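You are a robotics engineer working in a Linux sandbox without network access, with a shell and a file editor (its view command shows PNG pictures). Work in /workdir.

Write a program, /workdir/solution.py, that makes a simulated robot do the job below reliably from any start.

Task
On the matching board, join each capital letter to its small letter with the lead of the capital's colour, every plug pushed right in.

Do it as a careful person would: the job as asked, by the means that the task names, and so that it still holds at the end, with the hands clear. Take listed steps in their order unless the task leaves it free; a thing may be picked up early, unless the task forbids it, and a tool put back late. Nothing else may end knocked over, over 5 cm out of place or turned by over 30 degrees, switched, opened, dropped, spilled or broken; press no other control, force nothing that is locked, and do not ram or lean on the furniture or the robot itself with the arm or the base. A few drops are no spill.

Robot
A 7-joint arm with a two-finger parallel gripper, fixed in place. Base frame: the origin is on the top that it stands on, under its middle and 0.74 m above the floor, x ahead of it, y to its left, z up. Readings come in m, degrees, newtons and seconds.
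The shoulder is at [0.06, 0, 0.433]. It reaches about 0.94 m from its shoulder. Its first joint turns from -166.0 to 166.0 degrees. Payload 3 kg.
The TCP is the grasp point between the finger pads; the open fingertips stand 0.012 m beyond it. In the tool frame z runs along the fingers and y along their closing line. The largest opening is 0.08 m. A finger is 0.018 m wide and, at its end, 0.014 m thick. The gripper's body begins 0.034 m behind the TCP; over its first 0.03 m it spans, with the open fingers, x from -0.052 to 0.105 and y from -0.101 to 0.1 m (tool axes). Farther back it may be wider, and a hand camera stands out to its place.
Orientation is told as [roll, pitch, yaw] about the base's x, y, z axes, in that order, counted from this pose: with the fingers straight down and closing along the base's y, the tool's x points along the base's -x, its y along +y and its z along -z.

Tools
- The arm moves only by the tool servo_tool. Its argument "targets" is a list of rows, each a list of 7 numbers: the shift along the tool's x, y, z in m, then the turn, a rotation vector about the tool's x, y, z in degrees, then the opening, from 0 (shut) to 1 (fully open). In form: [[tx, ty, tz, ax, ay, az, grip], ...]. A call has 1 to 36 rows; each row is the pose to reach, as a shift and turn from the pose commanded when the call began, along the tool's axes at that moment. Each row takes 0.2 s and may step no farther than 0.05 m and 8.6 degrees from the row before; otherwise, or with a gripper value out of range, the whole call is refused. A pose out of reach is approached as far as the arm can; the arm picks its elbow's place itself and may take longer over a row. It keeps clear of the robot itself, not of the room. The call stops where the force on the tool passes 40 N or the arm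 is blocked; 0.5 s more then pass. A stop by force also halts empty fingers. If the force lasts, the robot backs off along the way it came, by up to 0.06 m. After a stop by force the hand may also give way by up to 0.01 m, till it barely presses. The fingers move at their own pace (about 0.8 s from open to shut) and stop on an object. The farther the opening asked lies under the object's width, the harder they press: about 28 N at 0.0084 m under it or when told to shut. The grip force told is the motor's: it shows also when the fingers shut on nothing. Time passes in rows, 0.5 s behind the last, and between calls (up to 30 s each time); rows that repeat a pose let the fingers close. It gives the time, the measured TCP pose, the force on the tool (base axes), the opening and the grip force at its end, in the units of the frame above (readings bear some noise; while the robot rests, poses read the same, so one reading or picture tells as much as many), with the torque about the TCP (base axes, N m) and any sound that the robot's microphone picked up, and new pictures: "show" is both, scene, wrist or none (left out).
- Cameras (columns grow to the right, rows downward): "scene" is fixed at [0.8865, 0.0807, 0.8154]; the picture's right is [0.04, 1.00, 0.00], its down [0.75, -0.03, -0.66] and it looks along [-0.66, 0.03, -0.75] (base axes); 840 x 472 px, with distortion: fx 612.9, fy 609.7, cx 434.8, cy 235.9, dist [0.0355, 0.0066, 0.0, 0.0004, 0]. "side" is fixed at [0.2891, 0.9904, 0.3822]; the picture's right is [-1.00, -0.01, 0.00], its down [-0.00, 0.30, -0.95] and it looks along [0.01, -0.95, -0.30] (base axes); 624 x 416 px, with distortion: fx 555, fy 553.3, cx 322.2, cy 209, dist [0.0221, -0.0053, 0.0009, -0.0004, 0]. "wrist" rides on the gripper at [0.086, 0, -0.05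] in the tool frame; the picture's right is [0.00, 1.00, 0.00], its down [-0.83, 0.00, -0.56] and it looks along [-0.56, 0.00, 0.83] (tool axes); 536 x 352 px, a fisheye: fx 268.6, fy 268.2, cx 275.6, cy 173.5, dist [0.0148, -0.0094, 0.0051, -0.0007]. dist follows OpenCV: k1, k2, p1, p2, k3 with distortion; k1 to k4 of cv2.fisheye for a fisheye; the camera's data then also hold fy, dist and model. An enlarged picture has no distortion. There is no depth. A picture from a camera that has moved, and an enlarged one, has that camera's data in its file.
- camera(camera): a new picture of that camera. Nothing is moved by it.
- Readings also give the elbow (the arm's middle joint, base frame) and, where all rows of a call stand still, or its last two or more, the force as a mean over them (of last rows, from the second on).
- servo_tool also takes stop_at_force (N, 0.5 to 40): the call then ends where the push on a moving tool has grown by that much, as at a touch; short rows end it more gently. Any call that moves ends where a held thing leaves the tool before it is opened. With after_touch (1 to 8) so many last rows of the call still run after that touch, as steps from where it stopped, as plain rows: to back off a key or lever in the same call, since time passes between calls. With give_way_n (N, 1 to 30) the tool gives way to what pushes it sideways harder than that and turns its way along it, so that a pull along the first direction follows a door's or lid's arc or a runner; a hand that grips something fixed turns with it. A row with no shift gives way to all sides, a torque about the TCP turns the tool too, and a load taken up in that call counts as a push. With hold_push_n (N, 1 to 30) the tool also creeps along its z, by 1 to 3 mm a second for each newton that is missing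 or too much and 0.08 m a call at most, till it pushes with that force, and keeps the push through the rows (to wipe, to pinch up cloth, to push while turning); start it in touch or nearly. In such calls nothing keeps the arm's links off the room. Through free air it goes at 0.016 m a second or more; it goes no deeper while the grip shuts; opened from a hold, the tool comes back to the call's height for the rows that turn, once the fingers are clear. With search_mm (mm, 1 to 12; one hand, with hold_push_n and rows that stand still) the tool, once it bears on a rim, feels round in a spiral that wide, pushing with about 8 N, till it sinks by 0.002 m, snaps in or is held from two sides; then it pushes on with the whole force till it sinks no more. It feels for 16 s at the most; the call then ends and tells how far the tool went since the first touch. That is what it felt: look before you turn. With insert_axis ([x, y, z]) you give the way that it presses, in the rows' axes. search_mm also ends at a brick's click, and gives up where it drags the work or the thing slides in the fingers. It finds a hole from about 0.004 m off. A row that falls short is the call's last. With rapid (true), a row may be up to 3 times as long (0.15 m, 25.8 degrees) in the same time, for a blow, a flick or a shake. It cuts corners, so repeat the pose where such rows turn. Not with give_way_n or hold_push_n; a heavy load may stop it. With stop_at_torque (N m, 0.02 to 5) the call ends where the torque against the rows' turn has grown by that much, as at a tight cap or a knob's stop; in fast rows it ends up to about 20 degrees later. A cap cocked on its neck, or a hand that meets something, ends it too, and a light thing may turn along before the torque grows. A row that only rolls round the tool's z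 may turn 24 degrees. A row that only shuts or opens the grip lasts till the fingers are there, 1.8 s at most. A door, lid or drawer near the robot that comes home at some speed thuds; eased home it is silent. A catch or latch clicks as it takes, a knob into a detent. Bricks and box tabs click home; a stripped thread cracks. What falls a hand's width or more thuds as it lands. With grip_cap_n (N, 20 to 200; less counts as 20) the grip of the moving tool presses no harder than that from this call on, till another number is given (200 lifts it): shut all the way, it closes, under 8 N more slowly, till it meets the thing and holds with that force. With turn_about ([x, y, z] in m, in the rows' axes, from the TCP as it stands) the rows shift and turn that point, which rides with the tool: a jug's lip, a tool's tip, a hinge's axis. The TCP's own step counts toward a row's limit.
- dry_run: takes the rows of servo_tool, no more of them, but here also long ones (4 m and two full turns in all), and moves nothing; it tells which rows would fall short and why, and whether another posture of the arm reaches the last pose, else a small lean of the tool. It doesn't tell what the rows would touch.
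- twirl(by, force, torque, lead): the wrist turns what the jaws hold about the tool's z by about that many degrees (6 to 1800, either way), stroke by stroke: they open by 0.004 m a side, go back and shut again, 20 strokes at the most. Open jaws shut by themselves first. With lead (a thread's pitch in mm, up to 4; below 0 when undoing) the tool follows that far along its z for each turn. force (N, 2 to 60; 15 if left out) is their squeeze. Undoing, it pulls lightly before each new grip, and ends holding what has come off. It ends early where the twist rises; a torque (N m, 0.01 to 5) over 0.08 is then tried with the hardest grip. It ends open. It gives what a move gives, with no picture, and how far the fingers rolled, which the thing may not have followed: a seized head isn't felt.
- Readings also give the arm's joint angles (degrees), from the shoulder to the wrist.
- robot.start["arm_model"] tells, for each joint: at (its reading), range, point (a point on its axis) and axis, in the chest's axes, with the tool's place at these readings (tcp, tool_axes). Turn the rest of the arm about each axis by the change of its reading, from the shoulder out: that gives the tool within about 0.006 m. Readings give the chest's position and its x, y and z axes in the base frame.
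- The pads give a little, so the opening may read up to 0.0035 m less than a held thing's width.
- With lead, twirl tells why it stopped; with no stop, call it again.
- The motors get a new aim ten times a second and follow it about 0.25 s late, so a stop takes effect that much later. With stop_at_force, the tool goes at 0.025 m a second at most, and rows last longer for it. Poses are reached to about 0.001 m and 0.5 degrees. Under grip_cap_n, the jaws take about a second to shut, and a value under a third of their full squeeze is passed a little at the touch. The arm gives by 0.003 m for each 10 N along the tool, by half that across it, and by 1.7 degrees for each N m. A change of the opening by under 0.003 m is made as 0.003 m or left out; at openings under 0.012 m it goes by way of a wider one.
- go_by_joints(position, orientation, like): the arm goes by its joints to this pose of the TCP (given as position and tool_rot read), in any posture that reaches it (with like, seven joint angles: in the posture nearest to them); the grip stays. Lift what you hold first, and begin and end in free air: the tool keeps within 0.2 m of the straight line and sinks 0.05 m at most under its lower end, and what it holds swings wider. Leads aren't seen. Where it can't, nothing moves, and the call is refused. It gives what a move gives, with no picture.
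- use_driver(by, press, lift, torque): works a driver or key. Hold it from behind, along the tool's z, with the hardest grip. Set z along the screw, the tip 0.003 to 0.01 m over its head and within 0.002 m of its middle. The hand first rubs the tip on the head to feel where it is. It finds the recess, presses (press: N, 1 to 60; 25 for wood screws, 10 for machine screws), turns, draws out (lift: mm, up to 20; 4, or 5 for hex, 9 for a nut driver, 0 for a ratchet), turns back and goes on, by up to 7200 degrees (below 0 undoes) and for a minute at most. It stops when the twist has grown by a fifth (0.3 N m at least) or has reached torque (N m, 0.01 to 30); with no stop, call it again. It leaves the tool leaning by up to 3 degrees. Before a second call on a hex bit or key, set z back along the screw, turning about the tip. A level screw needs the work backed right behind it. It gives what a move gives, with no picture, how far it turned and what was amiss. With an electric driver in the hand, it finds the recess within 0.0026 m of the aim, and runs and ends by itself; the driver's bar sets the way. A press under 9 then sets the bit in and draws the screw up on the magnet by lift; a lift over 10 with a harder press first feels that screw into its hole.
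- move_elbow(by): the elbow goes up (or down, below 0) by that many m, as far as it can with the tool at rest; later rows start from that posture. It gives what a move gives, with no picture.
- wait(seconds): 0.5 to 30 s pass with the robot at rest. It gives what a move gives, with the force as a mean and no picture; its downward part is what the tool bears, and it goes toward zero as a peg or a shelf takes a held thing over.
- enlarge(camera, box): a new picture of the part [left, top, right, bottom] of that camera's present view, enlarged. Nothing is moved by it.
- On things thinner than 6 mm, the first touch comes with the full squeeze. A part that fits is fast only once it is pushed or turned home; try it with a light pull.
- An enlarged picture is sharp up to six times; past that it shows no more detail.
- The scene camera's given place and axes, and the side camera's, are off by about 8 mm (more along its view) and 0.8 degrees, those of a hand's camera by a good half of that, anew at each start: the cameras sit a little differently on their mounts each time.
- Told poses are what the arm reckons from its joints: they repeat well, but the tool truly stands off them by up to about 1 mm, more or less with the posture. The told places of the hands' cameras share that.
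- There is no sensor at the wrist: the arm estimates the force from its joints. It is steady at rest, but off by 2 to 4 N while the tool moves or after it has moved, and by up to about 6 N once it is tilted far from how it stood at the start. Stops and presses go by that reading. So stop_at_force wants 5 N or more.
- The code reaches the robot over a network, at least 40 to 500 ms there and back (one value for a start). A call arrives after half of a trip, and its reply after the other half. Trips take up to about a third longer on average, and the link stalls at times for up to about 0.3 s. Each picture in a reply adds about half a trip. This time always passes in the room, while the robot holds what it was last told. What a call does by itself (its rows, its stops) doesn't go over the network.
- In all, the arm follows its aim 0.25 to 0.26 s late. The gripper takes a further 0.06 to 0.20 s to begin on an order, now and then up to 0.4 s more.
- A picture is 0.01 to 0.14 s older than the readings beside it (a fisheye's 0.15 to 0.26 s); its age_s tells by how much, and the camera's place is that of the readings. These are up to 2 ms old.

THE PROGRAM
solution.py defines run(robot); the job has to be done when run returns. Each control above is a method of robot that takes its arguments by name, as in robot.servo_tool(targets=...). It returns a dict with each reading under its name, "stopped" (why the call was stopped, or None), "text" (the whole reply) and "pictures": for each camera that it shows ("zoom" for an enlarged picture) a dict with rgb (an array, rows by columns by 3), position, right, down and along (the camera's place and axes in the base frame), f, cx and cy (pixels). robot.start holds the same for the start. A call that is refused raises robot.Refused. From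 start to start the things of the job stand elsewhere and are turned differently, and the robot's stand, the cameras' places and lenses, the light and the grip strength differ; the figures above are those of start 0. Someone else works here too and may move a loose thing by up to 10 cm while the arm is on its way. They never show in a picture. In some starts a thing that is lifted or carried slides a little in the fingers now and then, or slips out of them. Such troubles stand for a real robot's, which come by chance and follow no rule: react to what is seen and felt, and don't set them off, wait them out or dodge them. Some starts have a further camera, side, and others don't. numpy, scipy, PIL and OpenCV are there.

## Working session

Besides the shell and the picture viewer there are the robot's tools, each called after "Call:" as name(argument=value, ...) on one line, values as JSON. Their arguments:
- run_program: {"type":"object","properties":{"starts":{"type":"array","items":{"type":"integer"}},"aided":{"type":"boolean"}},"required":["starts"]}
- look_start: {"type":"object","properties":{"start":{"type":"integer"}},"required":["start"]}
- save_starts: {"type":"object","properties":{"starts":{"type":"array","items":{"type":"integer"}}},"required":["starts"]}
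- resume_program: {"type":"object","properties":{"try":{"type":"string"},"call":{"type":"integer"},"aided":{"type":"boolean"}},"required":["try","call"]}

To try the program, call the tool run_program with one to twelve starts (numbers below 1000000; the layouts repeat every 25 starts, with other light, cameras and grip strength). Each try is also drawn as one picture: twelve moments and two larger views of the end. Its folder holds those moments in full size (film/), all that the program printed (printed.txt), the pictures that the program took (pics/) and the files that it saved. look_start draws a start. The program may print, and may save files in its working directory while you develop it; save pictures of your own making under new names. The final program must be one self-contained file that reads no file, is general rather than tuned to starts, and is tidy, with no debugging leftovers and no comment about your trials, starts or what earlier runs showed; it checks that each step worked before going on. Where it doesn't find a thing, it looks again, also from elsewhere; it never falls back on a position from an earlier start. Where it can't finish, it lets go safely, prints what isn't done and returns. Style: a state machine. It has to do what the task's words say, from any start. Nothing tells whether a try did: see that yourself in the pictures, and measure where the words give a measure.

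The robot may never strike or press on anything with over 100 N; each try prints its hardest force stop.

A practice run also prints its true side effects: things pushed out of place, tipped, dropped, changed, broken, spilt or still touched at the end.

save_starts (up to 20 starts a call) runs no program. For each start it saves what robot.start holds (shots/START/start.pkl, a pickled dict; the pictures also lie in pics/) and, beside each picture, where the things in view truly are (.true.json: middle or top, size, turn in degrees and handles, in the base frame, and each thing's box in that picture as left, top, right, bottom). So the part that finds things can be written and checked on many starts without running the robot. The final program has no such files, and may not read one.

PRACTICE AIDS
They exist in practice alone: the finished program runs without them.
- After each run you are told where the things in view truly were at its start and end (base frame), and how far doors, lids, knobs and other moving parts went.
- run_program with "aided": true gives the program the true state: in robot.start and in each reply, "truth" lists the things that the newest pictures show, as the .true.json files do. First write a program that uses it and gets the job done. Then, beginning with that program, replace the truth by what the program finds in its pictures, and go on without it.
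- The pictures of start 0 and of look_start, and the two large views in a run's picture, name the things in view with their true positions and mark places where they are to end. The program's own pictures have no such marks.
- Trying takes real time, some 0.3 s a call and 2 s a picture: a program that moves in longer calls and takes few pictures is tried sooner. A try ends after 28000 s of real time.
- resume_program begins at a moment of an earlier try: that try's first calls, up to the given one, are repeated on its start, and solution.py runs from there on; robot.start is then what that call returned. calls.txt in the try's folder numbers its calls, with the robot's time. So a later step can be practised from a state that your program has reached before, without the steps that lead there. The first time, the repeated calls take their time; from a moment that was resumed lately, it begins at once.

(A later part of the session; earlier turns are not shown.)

View /workdir/v/a.jpg

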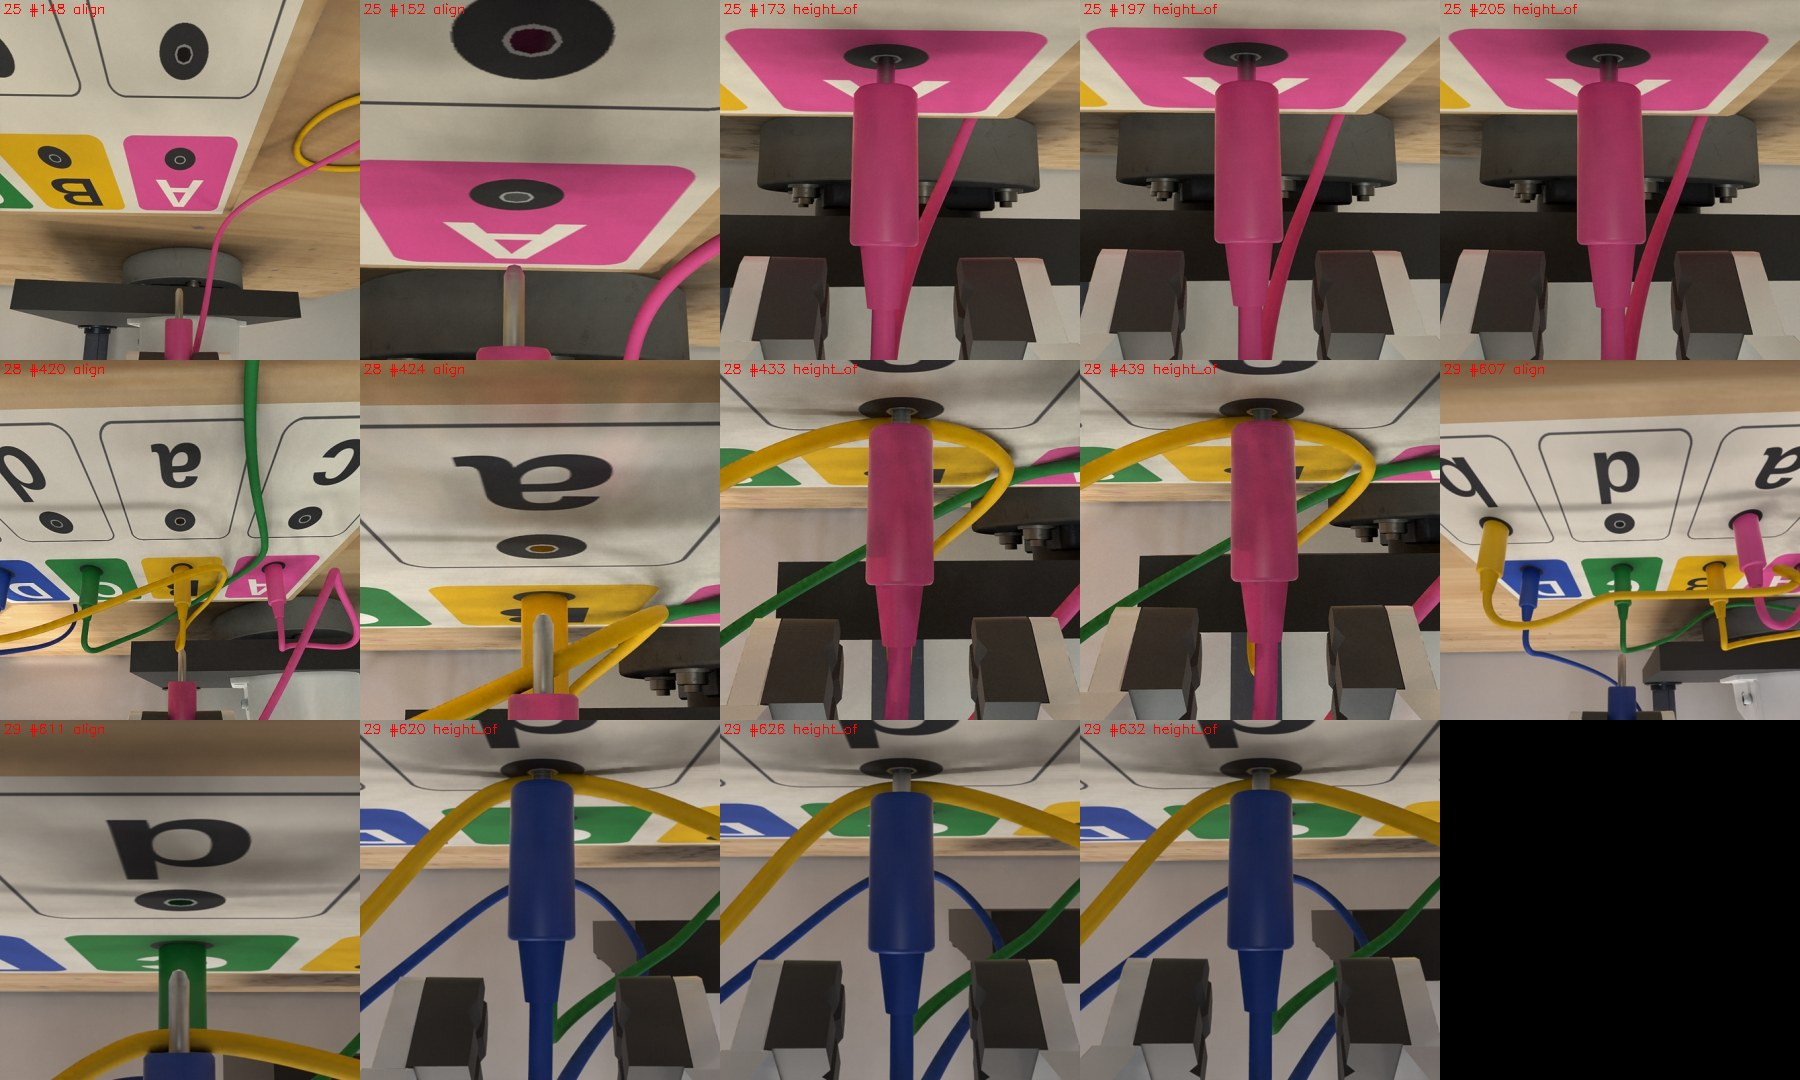

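```bash
cd /workdir; wc -l dev/parts/*.py dev/debug.py; cat dev/mk.sh; cat dev/parts/10_head.py dev/parts/20_picture.py
```

```text
  138 dev/parts/10_head.py
   77 dev/parts/20_picture.py
  121 dev/parts/30_board.py
   71 dev/parts/40_print.py
  244 dev/parts/50_plugs.py
   76 dev/parts/55_joints.py
  215 dev/parts/60_arm.py
  298 dev/parts/70_plan.py
  496 dev/parts/80_job.py
  103 dev/debug.py
 1839 total
#!/bin/sh
cd /workdir/dev; cat parts/*.py debug.py $@ > ../solution.py; python3 -m pyflakes ../solution.py 2>/dev/null; python3 -c "
import sys; sys.path.insert(0,'..'); import solution"
"""Join each capital on the matching board to its small letter with the lead of its colour.

A plug that lies on the table is gripped with the hand leaning along it, so that a quarter
turn of the hand stands it upright.  All measuring is done with the hand camera, which is
first calibrated on the board's sockets.  The capitals are plugged first, since the hand
passes low over the small letters' row on its way to them.  See class Job for the states.
"""
from collections import Counter
from dataclasses import dataclass, field, replace
from itertools import product

import cv2
import numpy as np
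from scipy import ndimage
from scipy.optimize import least_squares, linear_sum_assignment
from scipy.spatial.transform import Rotation, Slerp

UP = np.array([0.0, 0.0, 1.0])

# The robot.
TOOL_DOWN = np.diag([-1.0, 1.0, -1.0])
SHOULDER = np.array([0.06, 0.0, 0.433])
WRIST = 0.207               # behind the TCP
LINK_RADIUS = 0.05
WIDEST = 0.08
STAND_MIDDLE, STAND_HALF = np.array([-0.025, 0.047, 0.0]), np.array([0.175, 0.177, 0.10])
TRAVEL_HEIGHT = 0.26

# The board, in its own axes: u along the rows, v toward the capitals, origin on its face.
LETTERS = 'ABCD'
BOARD_MIDDLE = np.array([0.0, 0.002])
BOARD_HALF = np.array([0.14, 0.085])
BOARD_HEIGHT = 0.04
COLUMNS = np.array([-1.5, -0.5, 0.5, 1.5]) * 0.066
ROW_V = 0.024
SOCKETS = np.array([[u, v, 0.0] for v in (ROW_V, -ROW_V) for u in COLUMNS])
DISC_RADIUS = 0.008
TILE_V = 0.041
TILE_HALF = np.array([0.031, 0.037])

# A plug, measured back from its shoulder (where the pin leaves the barrel).
PIN = 0.014
BARREL = 0.028
RELIEF = 0.010
PLUG_RADIUS = 0.006
FACE_RADIUS = 0.0053        # the barrel's ends are chamfered
PIN_RADIUS = 0.00175
CORD_RADIUS = 0.002
TETHER = 0.265               # from a socket to its lead's free plug, with the cord drawn out

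# The grasp that can take a plug to its socket.
PICK_LEAN = 50.0            # the most that the hand can lean with its fingers on the table
GRIP_ANGLE = 54.0           # the best angle between the fingers and a line across the plug
LEAST_ANGLES = (44.5, 36.0)     # the least that leaves the hand room, at the capitals and at the small letters
GRIP_BACK = 0.0235
CORNER = np.array([0.009, 0.0, 0.012])      # of the fingers, lowest while they hold a plug upright
HOME = 0.002                # a plug that has not snapped in stands out by more than this

HANG_HEIGHT = 0.52          # of the TCP, for a lead to hang clear of the board
HOVER = 0.07                # of the pin over its socket, for the first look
PROBES = (0.0, -0.002, 0.002, -0.0035, 0.001)   # where the hole is felt for, toward the hand
MOST_TRIES = 8              # at one plug


# ----------------------------------------------------------------------------- geometry

def unit(v):
    return np.asarray(v, float) / np.maximum(np.linalg.norm(v, axis=-1, keepdims=True), 1e-12)


def heading(degrees, dip=0.0):
    """The unit vector with this compass angle that points down by dip degrees."""
    a, d = np.radians(degrees), np.radians(dip)
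    return np.array([np.cos(a) * np.cos(d), np.sin(a) * np.cos(d), -np.sin(d)])


def azimuth(v):
    return np.degrees(np.arctan2(v[1], v[0]))


def wrap(degrees):
    return (degrees + 180.0) % 360.0 - 180.0


def turned(rotvec):
    return Rotation.from_rotvec(rotvec).as_matrix()


def level(p, z=0.0):
    return np.array([p[0], p[1], z])


def square(middle, half):
    return middle + half * np.array([[-1, -1, 0], [-1, 1, 0], [1, -1, 0], [1, 1, 0]])


def box_gap(points, middle, half):
    """How far points lie outside an upright box (below 0 inside)."""
    over = np.abs(points - middle) - half
    return np.linalg.norm(np.maximum(over, 0), axis=-1) + np.minimum(over.max(-1), 0)


def segment_gap(points, start, end):
    """How far points lie from a straight piece."""
    way = end - start
    part = np.clip((points - start) @ way / max(way @ way, 1e-12), 0.0, 1.0)
    return np.linalg.norm(points - start - part[..., None] * way, axis=-1)


def stand_gap(points):
    """How far points lie from the robot's base plate and the column on it."""
    return np.minimum(box_gap(points, STAND_MIDDLE, STAND_HALF) - 0.004, segment_gap(points, level(SHOULDER), SHOULDER) - 0.085)


@dataclass
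class Frame:
    place: np.ndarray
    axes: np.ndarray

    def at(self, local):
        return self.place + np.asarray(local) @ self.axes.T

    def local(self, points):
        return (np.asarray(points) - self.place) @ self.axes

    def shifted(self, way):
        return replace(self, place=self.place + way)

    def near(self, other, distance, degrees):
        angle = np.degrees(Rotation.from_matrix(self.axes.T @ other.axes).magnitude())
        return np.linalg.norm(self.place - other.place) < distance and angle < degrees

    def nudged(self, change):
        return replace(self, place=self.place + change[:3], axes=turned(change[3:6]) @ self.axes)


EYE = Frame(np.array([0.086, 0.0, -0.05]), Rotation.from_euler('zy', [90.0, -34.22], degrees=True).as_matrix())


# ----------------------------------------------------------------------------- pictures

class Picture:
    """An enlarged (pinhole) picture; mount is the camera's error on the hand."""

    def __init__(self, data, mount):
        self.rgb = np.asarray(data['rgb'], np.float32)
        self.f, self.centre = data['f'], np.array([data['cx'], data['cy']])
        self.told_place = np.array(data['position'], float)
        axes = np.column_stack([data['right'], data['down'], data['along']])
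        self.told_axes = Rotation.from_matrix(axes).as_matrix()
        self.masks = {}
        self.remount(mount)

    def remount(self, mount):
        self.place = self.told_place + self.told_axes @ mount[:3]
        self.axes = self.told_axes @ turned(mount[3:])

    def project(self, points):
        local = (np.asarray(points) - self.place) @ self.axes
        return self.centre + self.f * local[..., :2] / np.maximum(local[..., 2:], 1e-4)

    def shows(self, points, border=2):
        pixels = self.project(points)
        return np.all((pixels > border) & (pixels < np.array(self.rgb.shape[1::-1]) - 1 - border), -1)

    def ray(self, pixel):
        return unit(self.axes @ np.append((pixel - self.centre) / self.f, 1.0))

    def on_level(self, pixels, z):
        """Where the rays through these pixels come down to the height z."""
        rays = np.column_stack([(pixels - self.centre) / self.f, np.ones(len(pixels))]) @ self.axes.T
        return self.place + rays * ((z - self.place[2]) / np.minimum(rays[:, 2], -1e-3))[:, None]

    def pixel_size(self, point):
        return max((point - self.place) @ self.axes[:, 2], 0.02) / self.f

    def sample(self, points, image=None):
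        """The picture's values at a 2-D array of points in space."""
        return pick(self.rgb if image is None else image, self.project(points))


def pick(image, pixels):
    pixels = pixels.astype(np.float32)
    return cv2.remap(image, pixels[..., 0], pixels[..., 1], cv2.INTER_LINEAR, borderMode=cv2.BORDER_REPLICATE)


class Grid:
    """A level raster in the base frame: rows run along x, columns along y."""

    def __init__(self, low, high, step):
        self.low, self.step = np.array(low[:2], float), step
        self.x, self.y = np.meshgrid(np.arange(low[0], high[0], step), np.arange(low[1], high[1], step),
                                     indexing='ij')

    def points(self, z):
        return np.stack([self.x, self.y, np.full_like(self.x, z)], -1)

    def point(self, row, column, z=0.0):
        return np.array([self.x[row, column], self.y[row, column], z])

    def read(self, image, points, outside=0.0):
        cells = (np.asarray(points)[..., :2].reshape(-1, 2) - self.low) / self.step
        values = ndimage.map_coordinates(image, cells.T, order=1, cval=outside, output=np.float32)
        return values.reshape(np.shape(points)[:-1])


def chroma(rgb):
    """Colour without brightness, as two numbers; dark pixels are drawn toward grey."""
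    r, g, b = np.moveaxis(rgb, -1, 0)
    return np.stack([r - g, (r + g - 2 * b) * 0.577], -1) / (r + g + b + 25.0)[..., None]


def shifted(image, cells):
    return cv2.warpAffine(image, np.float32([[1, 0, -cells[1]], [0, 1, -cells[0]]]), image.shape[1::-1])
```

```bash
cd /workdir; cat dev/parts/80_job.py | head -420
```

```text
# ----------------------------------------------------------------------------- the job

class Job:
    """The state machine.  Each state is a method that returns the next one, or None at the end.

    survey -> study -> choose -> seek -> grasp -> carry -> align -> push -> release -> choose ...
    A lead that can't be taken the right way goes from grasp to relay, and back to seek; so does
    one that has slipped in the fingers.  When no plug is left, inspect looks the work over.
    """

    def __init__(self, robot):
        self.arm = Arm(robot)
        self.room = self.palette = self.clutter = None
        self.capitals, self.smalls = [], []     # the sockets of each lead
        self.lead = self.socket = None          # the plug in work
        self.overview, self.in_vain = [], 0
        self.plugs, self.nearby = [], None      # what seek found
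        self.far_end = self.obstacle = None
        self.held, self.by_cord = None, False   # the plug in the tool's axes
        self.turn, self.misses = 0.0, 0
        self.proud, self.unsure = 0.0, {}       # how far the plug stands out; sockets whose plugs aren't home
        self.tries = Counter()
        self.failed = []                        # poses of grasps that came to nothing

    def run(self):
        state = self.survey
        while state is not None:
            state = state()

    @property
    def board(self):
        return self.room.board

    @property
    def anchor(self):
        """The socket that the other plug of the lead in work is in, if any."""
        return next((self.board.socket(k) for k, lead in self.room.seated.items() if lead == self.lead), None)

    def spent(self, what, limit):
        self.tries[what] += 1
        return self.tries[what] > limit

    # ---- looking

    def view(self, picture, lead=None):
        return picture, self.palette.mask(picture, self.lead if lead is None else lead)

    def tile(self, lead):
        return np.array([SOCKETS[self.capitals[lead]][0], TILE_V])

    def empty_sockets(self):
        return [k for k in range(len(SOCKETS)) if k not in self.room.seated]

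    def track_board(self, picture):
        """Brings the board's pose up to date from a picture from above.  False if it doesn't show."""
        board = self.board
        if not self.palette.tiles_fit(picture, board, self.capitals):
            board = spot_board(picture)
            if board is None:
                return False
        for reach in (0.016, 0.004):
            sightings = sight_sockets(picture, board, self.empty_sockets(), reach)
            if sightings:
                board = fit_board(sightings, board, reach)
        if not self.palette.tiles_fit(picture, board, self.capitals):
            return False
        self.room.board = board
        return True

    def look_closely(self, target, across):
        """Finds the plugs and cords round a place from two sides."""
        pictures = []
        for side in (-1, 1):
            if not self.arm.look_down(level(target) + side * 0.055 * across, 0.28, bearing(target)):
                return False
            pictures.append(self.arm.look(square(level(target), 0.14)))
        self.nearby = Clutter(pictures, self.palette, self.board, Grid(target - 0.18, target + 0.18, 0.001))
        for lead in range(len(self.capitals)):
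            views = [self.view(picture, lead) for picture in pictures]
            self.nearby.plugs += [plug for plug in locate_plugs(views, lead, self.board, self.tile(lead))
                                  if not self.room.stands(plug)]
        self.plugs = [plug for plug in self.nearby.plugs if plug.lead == self.lead]
        return True

    def measure_held(self):
        """Measures how the plug sits in the fingers.  False if no plug is seen there."""
        guess = self.held.carried_by(self.arm.pose)
        side = self.arm.pose.axes[:, 1]
        picture = self.arm.look([guess.at(back) + side * off for back in (-0.007, 0.039) for off in (-0.01, 0.01)])
        plug = find_held(self.held.carried_by(self.arm.pose), self.arm.pose, self.view(picture))
        if plug is not None:
            self.held = plug.seen_from(self.arm.pose)
        return plug is not None

    # ---- states

    def survey(self):
        """Finds the table and, roughly, the board."""
        if self.spent('survey', 6):
            return self.finish
        middle = np.array([0.35, (0.0, 0.2, -0.2)[(self.tries['survey'] - 1) % 3], 0.0])
        self.arm.opening = WIDEST
        self.arm.look_down(middle, 0.55, bearing(middle))
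        picture = self.arm.look(square(middle, 0.75))
        board = spot_board(picture)
        if board is None:
            return self.survey
        self.room = Room(board, table_outline(picture))
        return self.study

    def study(self):
        """Calibrates the hand camera on the sockets, and reads the letters and their colours."""
        board, pictures, sightings = self.board, [], []
        for turn, lean, distance in ((-20, 34, 0.27), (80, 20, 0.27), (160, -10, 0.27), (160, -30, 0.22)):
            if self.arm.travel(viewpoint(board.place, distance, bearing(board.place) + turn, lean)):
                pictures.append(self.arm.look(board.at(square(np.zeros(3), np.append(BOARD_HALF + 0.02, 0.0)))))
                seen = sight_sockets(pictures[-1], board, range(len(SOCKETS)), 0.016)
                if len(seen) < 3:
                    return self.survey
                board = fit_board(seen, board, 0.03) if not sightings else board
                sightings += seen
        if len(pictures) < 3:
            return self.survey
        mount, board = calibrate(sightings, board)
        sightings = [s for picture in pictures for s in sight_sockets(picture, board, range(len(SOCKETS)), 0.003)]
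        if len(sightings) < 6 * len(pictures):
            return self.survey
        self.arm.mount, self.room.board = calibrate(sightings, board)
        self.capitals = read_row(pictures, self.board, [0, 1, 2, 3], LETTERS)
        self.smalls = read_row(pictures, self.board, [4, 5, 6, 7], LETTERS.lower())
        self.palette = Palette(pictures, self.board, self.capitals)
        return self.overlook

    def overlook(self):
        """Looks at the board and both sides of it from high up; after a look in vain, from elsewhere."""
        if self.in_vain > 12:
            return self.finish
        aside = (0.0, -0.2, 0.2)[self.in_vain % 3]
        middle = np.array([max(self.board.place[0], 0.3) + 0.03, self.board.place[1] * 0.8 + aside, 0.0])
        self.arm.opening = 0.014
        self.arm.look_down(middle, 0.52, bearing(middle) / 2)
        self.overview = [self.arm.look(square(level(self.board.place) + [0.02, side * 0.19, 0.0], 0.35)) for side in (-1, 1)]
        if not any(map(self.track_board, self.overview)) and not self.track_board(self.arm.look(square(middle, 0.5))):
            self.in_vain += 1
            return self.overlook
        self.clutter = Clutter(self.overview, self.palette, self.board, Grid(*self.room.table, 0.0015))
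        return self.choose

    def choose(self):
        """Takes the next plug in work: the capitals first, and a lead that lies on top before one that lies under it."""
        seated = self.room.seated
        capitals = [(self.capitals.index(index), index) for index in (3, 2, 0, 1) if index not in seated]
        smalls = [(lead, self.smalls[lead]) for lead in reversed(seated.values()) if self.smalls[lead] not in seated]
        for waiting in (capitals, smalls):
            waiting = [(lead, index) for lead, index in waiting if self.tries['seek', index] < MOST_TRIES]
            costs = [0.25 * rank + 0.5 * max(self.tries['seek', index] - 1, 0)
                     + 3.0 * any(self.clutter.lies_under(lead, other) for other, _ in waiting if other != lead)
                     + (best_trail(self.room, self.clutter, lead, index)[0] if index in self.capitals else 0.0)
                     for rank, (lead, index) in enumerate(waiting)]
            if waiting:
                self.lead, self.socket = waiting[np.argmin(costs)]
                return self.seek
        return self.inspect

    def seek(self):
        """Finds the lead's loose plugs, or failing that its cord."""
        self.tries['seek', self.socket] += 1
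        self.arm.opening = WIDEST
        spots = [plug for picture in self.overview
                 for plug in spot_plugs(*self.view(picture), self.lead, self.board, self.tile(self.lead))
                 if not self.room.stands(plug, picture.place)]
        visited = []
        for place, way in [(plug.middle, plug.axis) for plug in spots] + self.clutter.cords(self.lead)[::6]:
            if len(visited) == 3 or any(np.linalg.norm(place - other) < 0.08 for other in visited):
                continue
            visited.append(place)
            if self.look_closely(place - 0.02 * way, np.cross(UP, way)):
                if self.plugs or (not spots and self.nearby.cords(self.lead)):
                    self.in_vain = 0
                    return self.grasp
        self.in_vain += 1
        return self.overlook

    def grasp(self):
        """Takes the lead by the best grasp in reach."""
        arm, best = self.arm, (np.inf, None, None)
        for grasp in grasps(self.room, self.nearby, self.lead, self.plugs)[:60]:
            if grasp.cost > best[0]:
                break
            path, ease = arm.route([lifted(arm.pose, 0.17)], [lifted(grasp.approach[0], 0.17), *grasp.approach])
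            cost = grasp.cost + 2.0 * (1.0 - ease) ** 2 + 3.0 * sum(grasp.pose.near(pose, 0.015, 20.0) for pose in self.failed)
            if path is not None and cost < best[0]:
                best = cost, grasp, path
        _, grasp, path = best
        if grasp is None:
            return self.overlook
        self.failed.append(grasp.pose)
        if not arm.take(path) or not arm.follow(grasp.approach[:1], step=0.02, rest=2):
            return self.back_off
        grasp = self.confirm(grasp)
        if grasp is None:
            return self.back_off
        arm.grip(grasp.opening)
        if not self.descend(grasp.approach[1], grasp.pose):
            return self.back_off
        arm.grip(0.0)
        self.by_cord = grasp.by_cord
        if not self.holding():
            return self.let_go
        self.far_end = next((plug.middle for plug in self.plugs if np.linalg.norm(plug.middle - grasp.plug.middle) > 0.01), arm.pose.place)
        self.held = grasp.plug.seen_from(arm.pose)
        self.held.middle[1], self.held.axis = 0.0, unit(self.held.axis * [1, 0, 1])
        arm.feel([arm.pose.shifted(0.025 * UP)], 15.0)
        if not self.by_cord and self.held.axis[0] > 0 and self.measure_held():
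            return self.carry
        return self.relay

    def confirm(self, grasp):
        """The grasp corrected by a last look from just above it, or None if the lead is no longer there."""
        arm, plug, hover = self.arm, grasp.plug, self.arm.pose
        area = square(plug.middle, 0.035)
        views = [self.view(arm.look(area))]
        if grasp.by_cord:
            return grasp if views[0][0].sample(plug.middle + lattice(*[(-0.002, 0, 0.002)] * 2, 0)[None], views[0][1]).max() > 0.5 else None
        side = hover.axes[:, 1] * np.sign(hover.axes[:, 1] @ heading(bearing(hover.place)))
        aside = hover.shifted(0.035 * side)
        if self.room.clearance(aside.at(np.concatenate([BODY, finger_points(WIDEST)]))) > 0.005:
            arm.follow([aside], step=0.02, rest=2)
            views.append(self.view(arm.look(area)))
        seen, met = fit_plug(plug, views, doubt=lambda p: [(p.middle[2] - plug.middle[2]) / 0.002, (p.dip - plug.dip) / 4])
        if met < 0.5 or np.linalg.norm(seen.middle - plug.middle) > 0.006:
            return None
        spin = turned(np.radians(azimuth(seen.axis) - azimuth(plug.axis)) * UP)
        place = level(seen.middle) + spin @ (grasp.pose.place - level(plug.middle))
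        grasp = replace(grasp, pose=Frame(place, spin @ grasp.pose.axes), plug=seen)
        arm.follow(grasp.approach[:1], step=0.02, rest=0)
        return grasp

    def descend(self, above, pose):
        """Lowers the fingers to a pose at or over the table.  False if something else is in the way."""
        arm = self.arm
        if not arm.feel([above, pose.shifted(0.005 * UP)]):
            return False
        arm.settle(pose.shifted(0.005 * UP), 0.0007)
        if not arm.feel([pose.shifted(-0.0025 * UP)], 5.0, 0.0012):
            if arm.pose.place[2] > pose.place[2] + 0.0028:
                return False
            arm.follow([arm.pose.shifted(0.0004 * UP)])
        return True

    def holding(self):
        return (0.0008 < self.arm.gap < 0.0085) if self.by_cord else (0.009 < self.arm.gap < 0.0135)

    def draw_out(self):
        """Draws a loose lead that runs under the board or across another lead out from there, low and slowly."""
        arm, own = self.arm, self.clutter.leads[self.lead]
        points = self.clutter.grid.points(0.0)[own]
        points = points[(self.board.gap(points) < 0.012) | (self.clutter.strangers(self.lead)[own] < 0.006)]
        if self.anchor is not None or not len(points) or arm.pose.place[2] > 0.06:
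            return
        away = azimuth(arm.pose.place - points.mean(0))
        hand = np.concatenate([BODY, finger_points(0.012)])
        for turn, length in product((0, 20, -20, 40, -40, 60, -60, 80, -80), (0.3, 0.24)):
            path = [arm.pose.shifted(part * (length * heading(away + turn) + 0.04 * UP)) for part in (0.2, 0.4, 0.7, 1.0)]
            clear = min(self.room.clearance(pose.at(hand)) for pose in path)
            if clear > 0.003 and self.room.table_margin(path[-1].place) > -0.03 and arm.ease(path) > 0.3:
                arm.raise_elbow()
                arm.feel(path, 18.0)
                return

    def within_tether(self, path):
        anchor = self.anchor
        return anchor is None or all(np.linalg.norm(pose.place - anchor - 0.04 * UP) < TETHER + 0.015 for pose in path)

    def way_to_socket(self, turn):
        """How to bring the held plug over its socket: the way round to above it, the way down, and their ease."""
        arm, anchor = self.arm, self.anchor
        hover, home = (upright(self.held, self.board, self.socket, turn, height) for height in (HOVER, -PIN))
        if anchor is not None:
            outward = unit(level(hover.axes[:, 0]))
            toward = unit(level(arm.pose.place - anchor))
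            before = [lifted(replace(arm.pose, place=level(anchor + 0.17 * toward, 0.2)))]
            after = [lifted(replace(hover, place=level((anchor + hover.place) / 2 + 0.06 * outward, 0.27))),
                     hover.shifted(0.06 * outward + 0.04 * UP), hover.shifted(0.04 * outward)]
        else:
            before, after = [lifted(arm.pose, 0.2), lifted(arm.pose, HANG_HEIGHT)], []
            _, way = best_trail(self.room, self.clutter, self.lead, self.socket)
            self.far_end = self.board.socket(self.socket) + TETHER * way
            for distance, height in ((0.3, HANG_HEIGHT), (0.29, 0.3), (0.18, 0.245), (0.08, 0.19)):
                place = level(hover.place + distance * way, height)
                yaw = wrap(yaw_of(hover) - bearing(place) - 180.0)
                pose = Frame(place, turned(-np.radians(max(yaw - 10.0, 0.0)) * UP) @ hover.axes)
                after.append(lifted(pose.shifted(unit(level(pose.axes[:, 0])) * 0.07 * min(distance / 0.29, 1.0))))
        path, ease = arm.route(before, [*after, hover, home], self.within_tether)
        return path, [*after[1:], hover], ease

    def carry(self):
        """Brings the plug upright over its socket, and lays a loose other end down on the way."""
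        turns = insertion_turns(self.room, self.held, self.socket)
        if not turns:
            return self.relay
        self.draw_out()
        best = np.inf, None, None, None
        for cost, turn in turns:
            if cost < best[0]:
                path, down, ease = self.way_to_socket(turn)
                if path is not None and cost + 2.0 * (1.0 - ease) ** 2 < best[0]:
                    best = cost + 2.0 * (1.0 - ease) ** 2, turn, path, down
        _, self.turn, path, down = best
        if path is None:
            return self.relay
        arrived = self.arm.take(path, step=0.025) and self.holding() and self.arm.follow(down, step=0.025, rest=2)
        if not self.holding():
            return self.let_go
        self.misses = 0
        return self.align if arrived else self.relay

    def over_socket(self, height):
        return upright(self.held, self.board, self.socket, self.turn, height)

    def tip_height(self):
        return self.board.local(self.arm.pose.at(self.held.tip))[2]

    def align(self):
        """Measures socket and plug with the same camera, and sets the pin just over the hole."""
        arm, index = self.arm, self.socket
        high = arm.look(self.board.at(SOCKETS[index] + lattice((-0.085, 0.085), (-0.015, 0.06), 0.0)))
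        if not self.palette.tiles_fit(high, self.board, self.capitals):
            return self.regain_board
        sightings = sight_sockets(high, self.board, self.empty_sockets(), 0.006)
        sightings = sightings or sight_sockets(high, self.board, self.empty_sockets(), 0.016)
        self.room.board = fit_board(sightings, self.board, 0.005)
        if not self.measure_held() or not self.has_room() or not arm.feel([self.over_socket(0.012)]):
            return self.relay
        arm.follow([arm.pose])
        low = arm.look(square(self.board.socket(index), 0.025))
        self.room.board = fit_board(sightings + sight_sockets(low, self.board, [index], 0.004), self.board, 0.005)
        leads = [lead for lead, capital in enumerate(self.capitals) if capital != index]
        self.obstacle = cord_on_socket(self.board, index, [(picture, [self.palette.mask(picture, lead) for lead in leads])
                                                           for picture in (high, low)])
        return self.enter if self.obstacle is None or self.spent(('sweep', index), 4) else self.sweep

    def sweep(self):
        """Pushes a cord off the socket with the pin, as far as there is room; every second time to the other side."""
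        arm, (place, way) = self.arm, self.obstacle
        if self.tries['sweep', self.socket] % 2 == 0:
            way = -way
        hand = np.concatenate([BODY, finger_points(2 * PLUG_RADIUS)])
        start = self.over_socket(0.0006).shifted(place - 0.007 * way)
        ends = [start.shifted(length * way) for length in np.arange(0.015, 0.041, 0.005)]
        end = next((pose for pose in reversed(ends) if self.room.clearance(pose.at(hand)) > 0.002), ends[0])
        if arm.feel([start.shifted(0.011 * UP), start.shifted(0.003 * UP)]):
            arm.settle(start, 0.0004)
            arm.feel([end], 8.0, 0.003)
        arm.feel([arm.pose.shifted(0.025 * UP)], 15.0)
        arm.follow([self.over_socket(HOVER)], step=0.015, rest=2)
        return self.align if self.holding() else self.let_go

    def has_room(self):
        return self.turn in [turn for _, turn in insertion_turns(self.room, self.held, self.socket)]

    def regain_board(self):
        """Looks for the board from higher up, with the plug in the hand."""
        arm = self.arm
        if self.spent(('regain', self.socket), 4):
            return self.relay
        pose = lifted(Frame(level(arm.pose.place, 0.24), hand_axes(yaw_of(arm.pose), 0.0)))
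        arm.follow([arm.pose.shifted(0.05 * UP), pose], step=0.025, rest=2)
        if not self.track_board(arm.look(square(self.board.place, 0.26))):
            return self.relay
        return self.carry

    def enter(self):
        """Lets the pin down into the hole; where it meets the rim instead, it is tried a little to one side."""
        arm = self.arm
        if not self.measure_held() or self.misses == len(PROBES):
            return self.relay
        aside = self.board.axes @ heading(self.turn - 90.0) * PROBES[self.misses]
        arm.settle(self.over_socket(0.003).shifted(aside), 0.00025)
        if not arm.feel([self.over_socket(-0.0035).shifted(aside)], 5.0, 0.0008) and self.tip_height() < -0.0007:
            arm.feel([self.over_socket(-0.0055).shifted(aside)], 10.0, 0.0008)
        return self.push if self.tip_height() < -0.0028 else self.withdraw

    def withdraw(self):
        self.misses += 1
        self.arm.follow([self.arm.pose.shifted((0.012 - self.tip_height()) * UP)], step=0.005, rest=2)
        return self.enter

    def bear_down(self, depth, force):
        """Pushes straight down until the force or the depth is reached, and eases off.  True if a plug snapped in."""
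        arm = self.arm
        arm.sounds.clear()
        goal = arm.pose.shifted(-depth * self.board.axes[:, 2])
        if arm.feel([goal], force, 0.002):
            arm.follow([arm.pose.shifted(arm.pose.place - goal.place)])
        return 'snap' in arm.sounds

    def push(self):
        """Pushes the plug in, as far as the fingers' hold on its barrel allows; one that is aslant is first set straight."""
        arm, straight = self.arm, straightened(self.held, self.socket)
        if np.linalg.norm(self.held.tip - straight.tip) > 0.0005:
            arm.feel([arm.pose.shifted(arm.pose.axes @ (self.held.tip - straight.tip) - 0.002 * UP)], 14.0, 0.001)
            self.held = straight
        self.proud = 0.0 if self.bear_down(self.tip_height() + PIN + 0.007, 18.0) else 0.006
        return self.release if self.tip_height() < -0.0055 else self.withdraw

    def over_rim(self, height):
        """The pose in which the fingers' lowest corners are this high over the barrel of a plug that is home."""
        axes = self.over_socket(0.0).axes
        return Frame(self.board.socket(self.socket) + (BARREL + height) * self.board.axes[:, 2] - axes @ CORNER, axes)

    def release(self):
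        """Opens the fingers, raises them beside the cord and sees how far in the plug is."""
        self.arm.grip(0.024)
        self.arm.follow([self.over_rim(0.008)], step=0.004, rest=2)
        seen = self.height_of(self.lead, self.socket)
        if self.proud > HOME and seen is not None:
            self.proud = max(seen, 0.0)
        if self.proud > HOME and not self.spent(('press', self.socket), 4):
```

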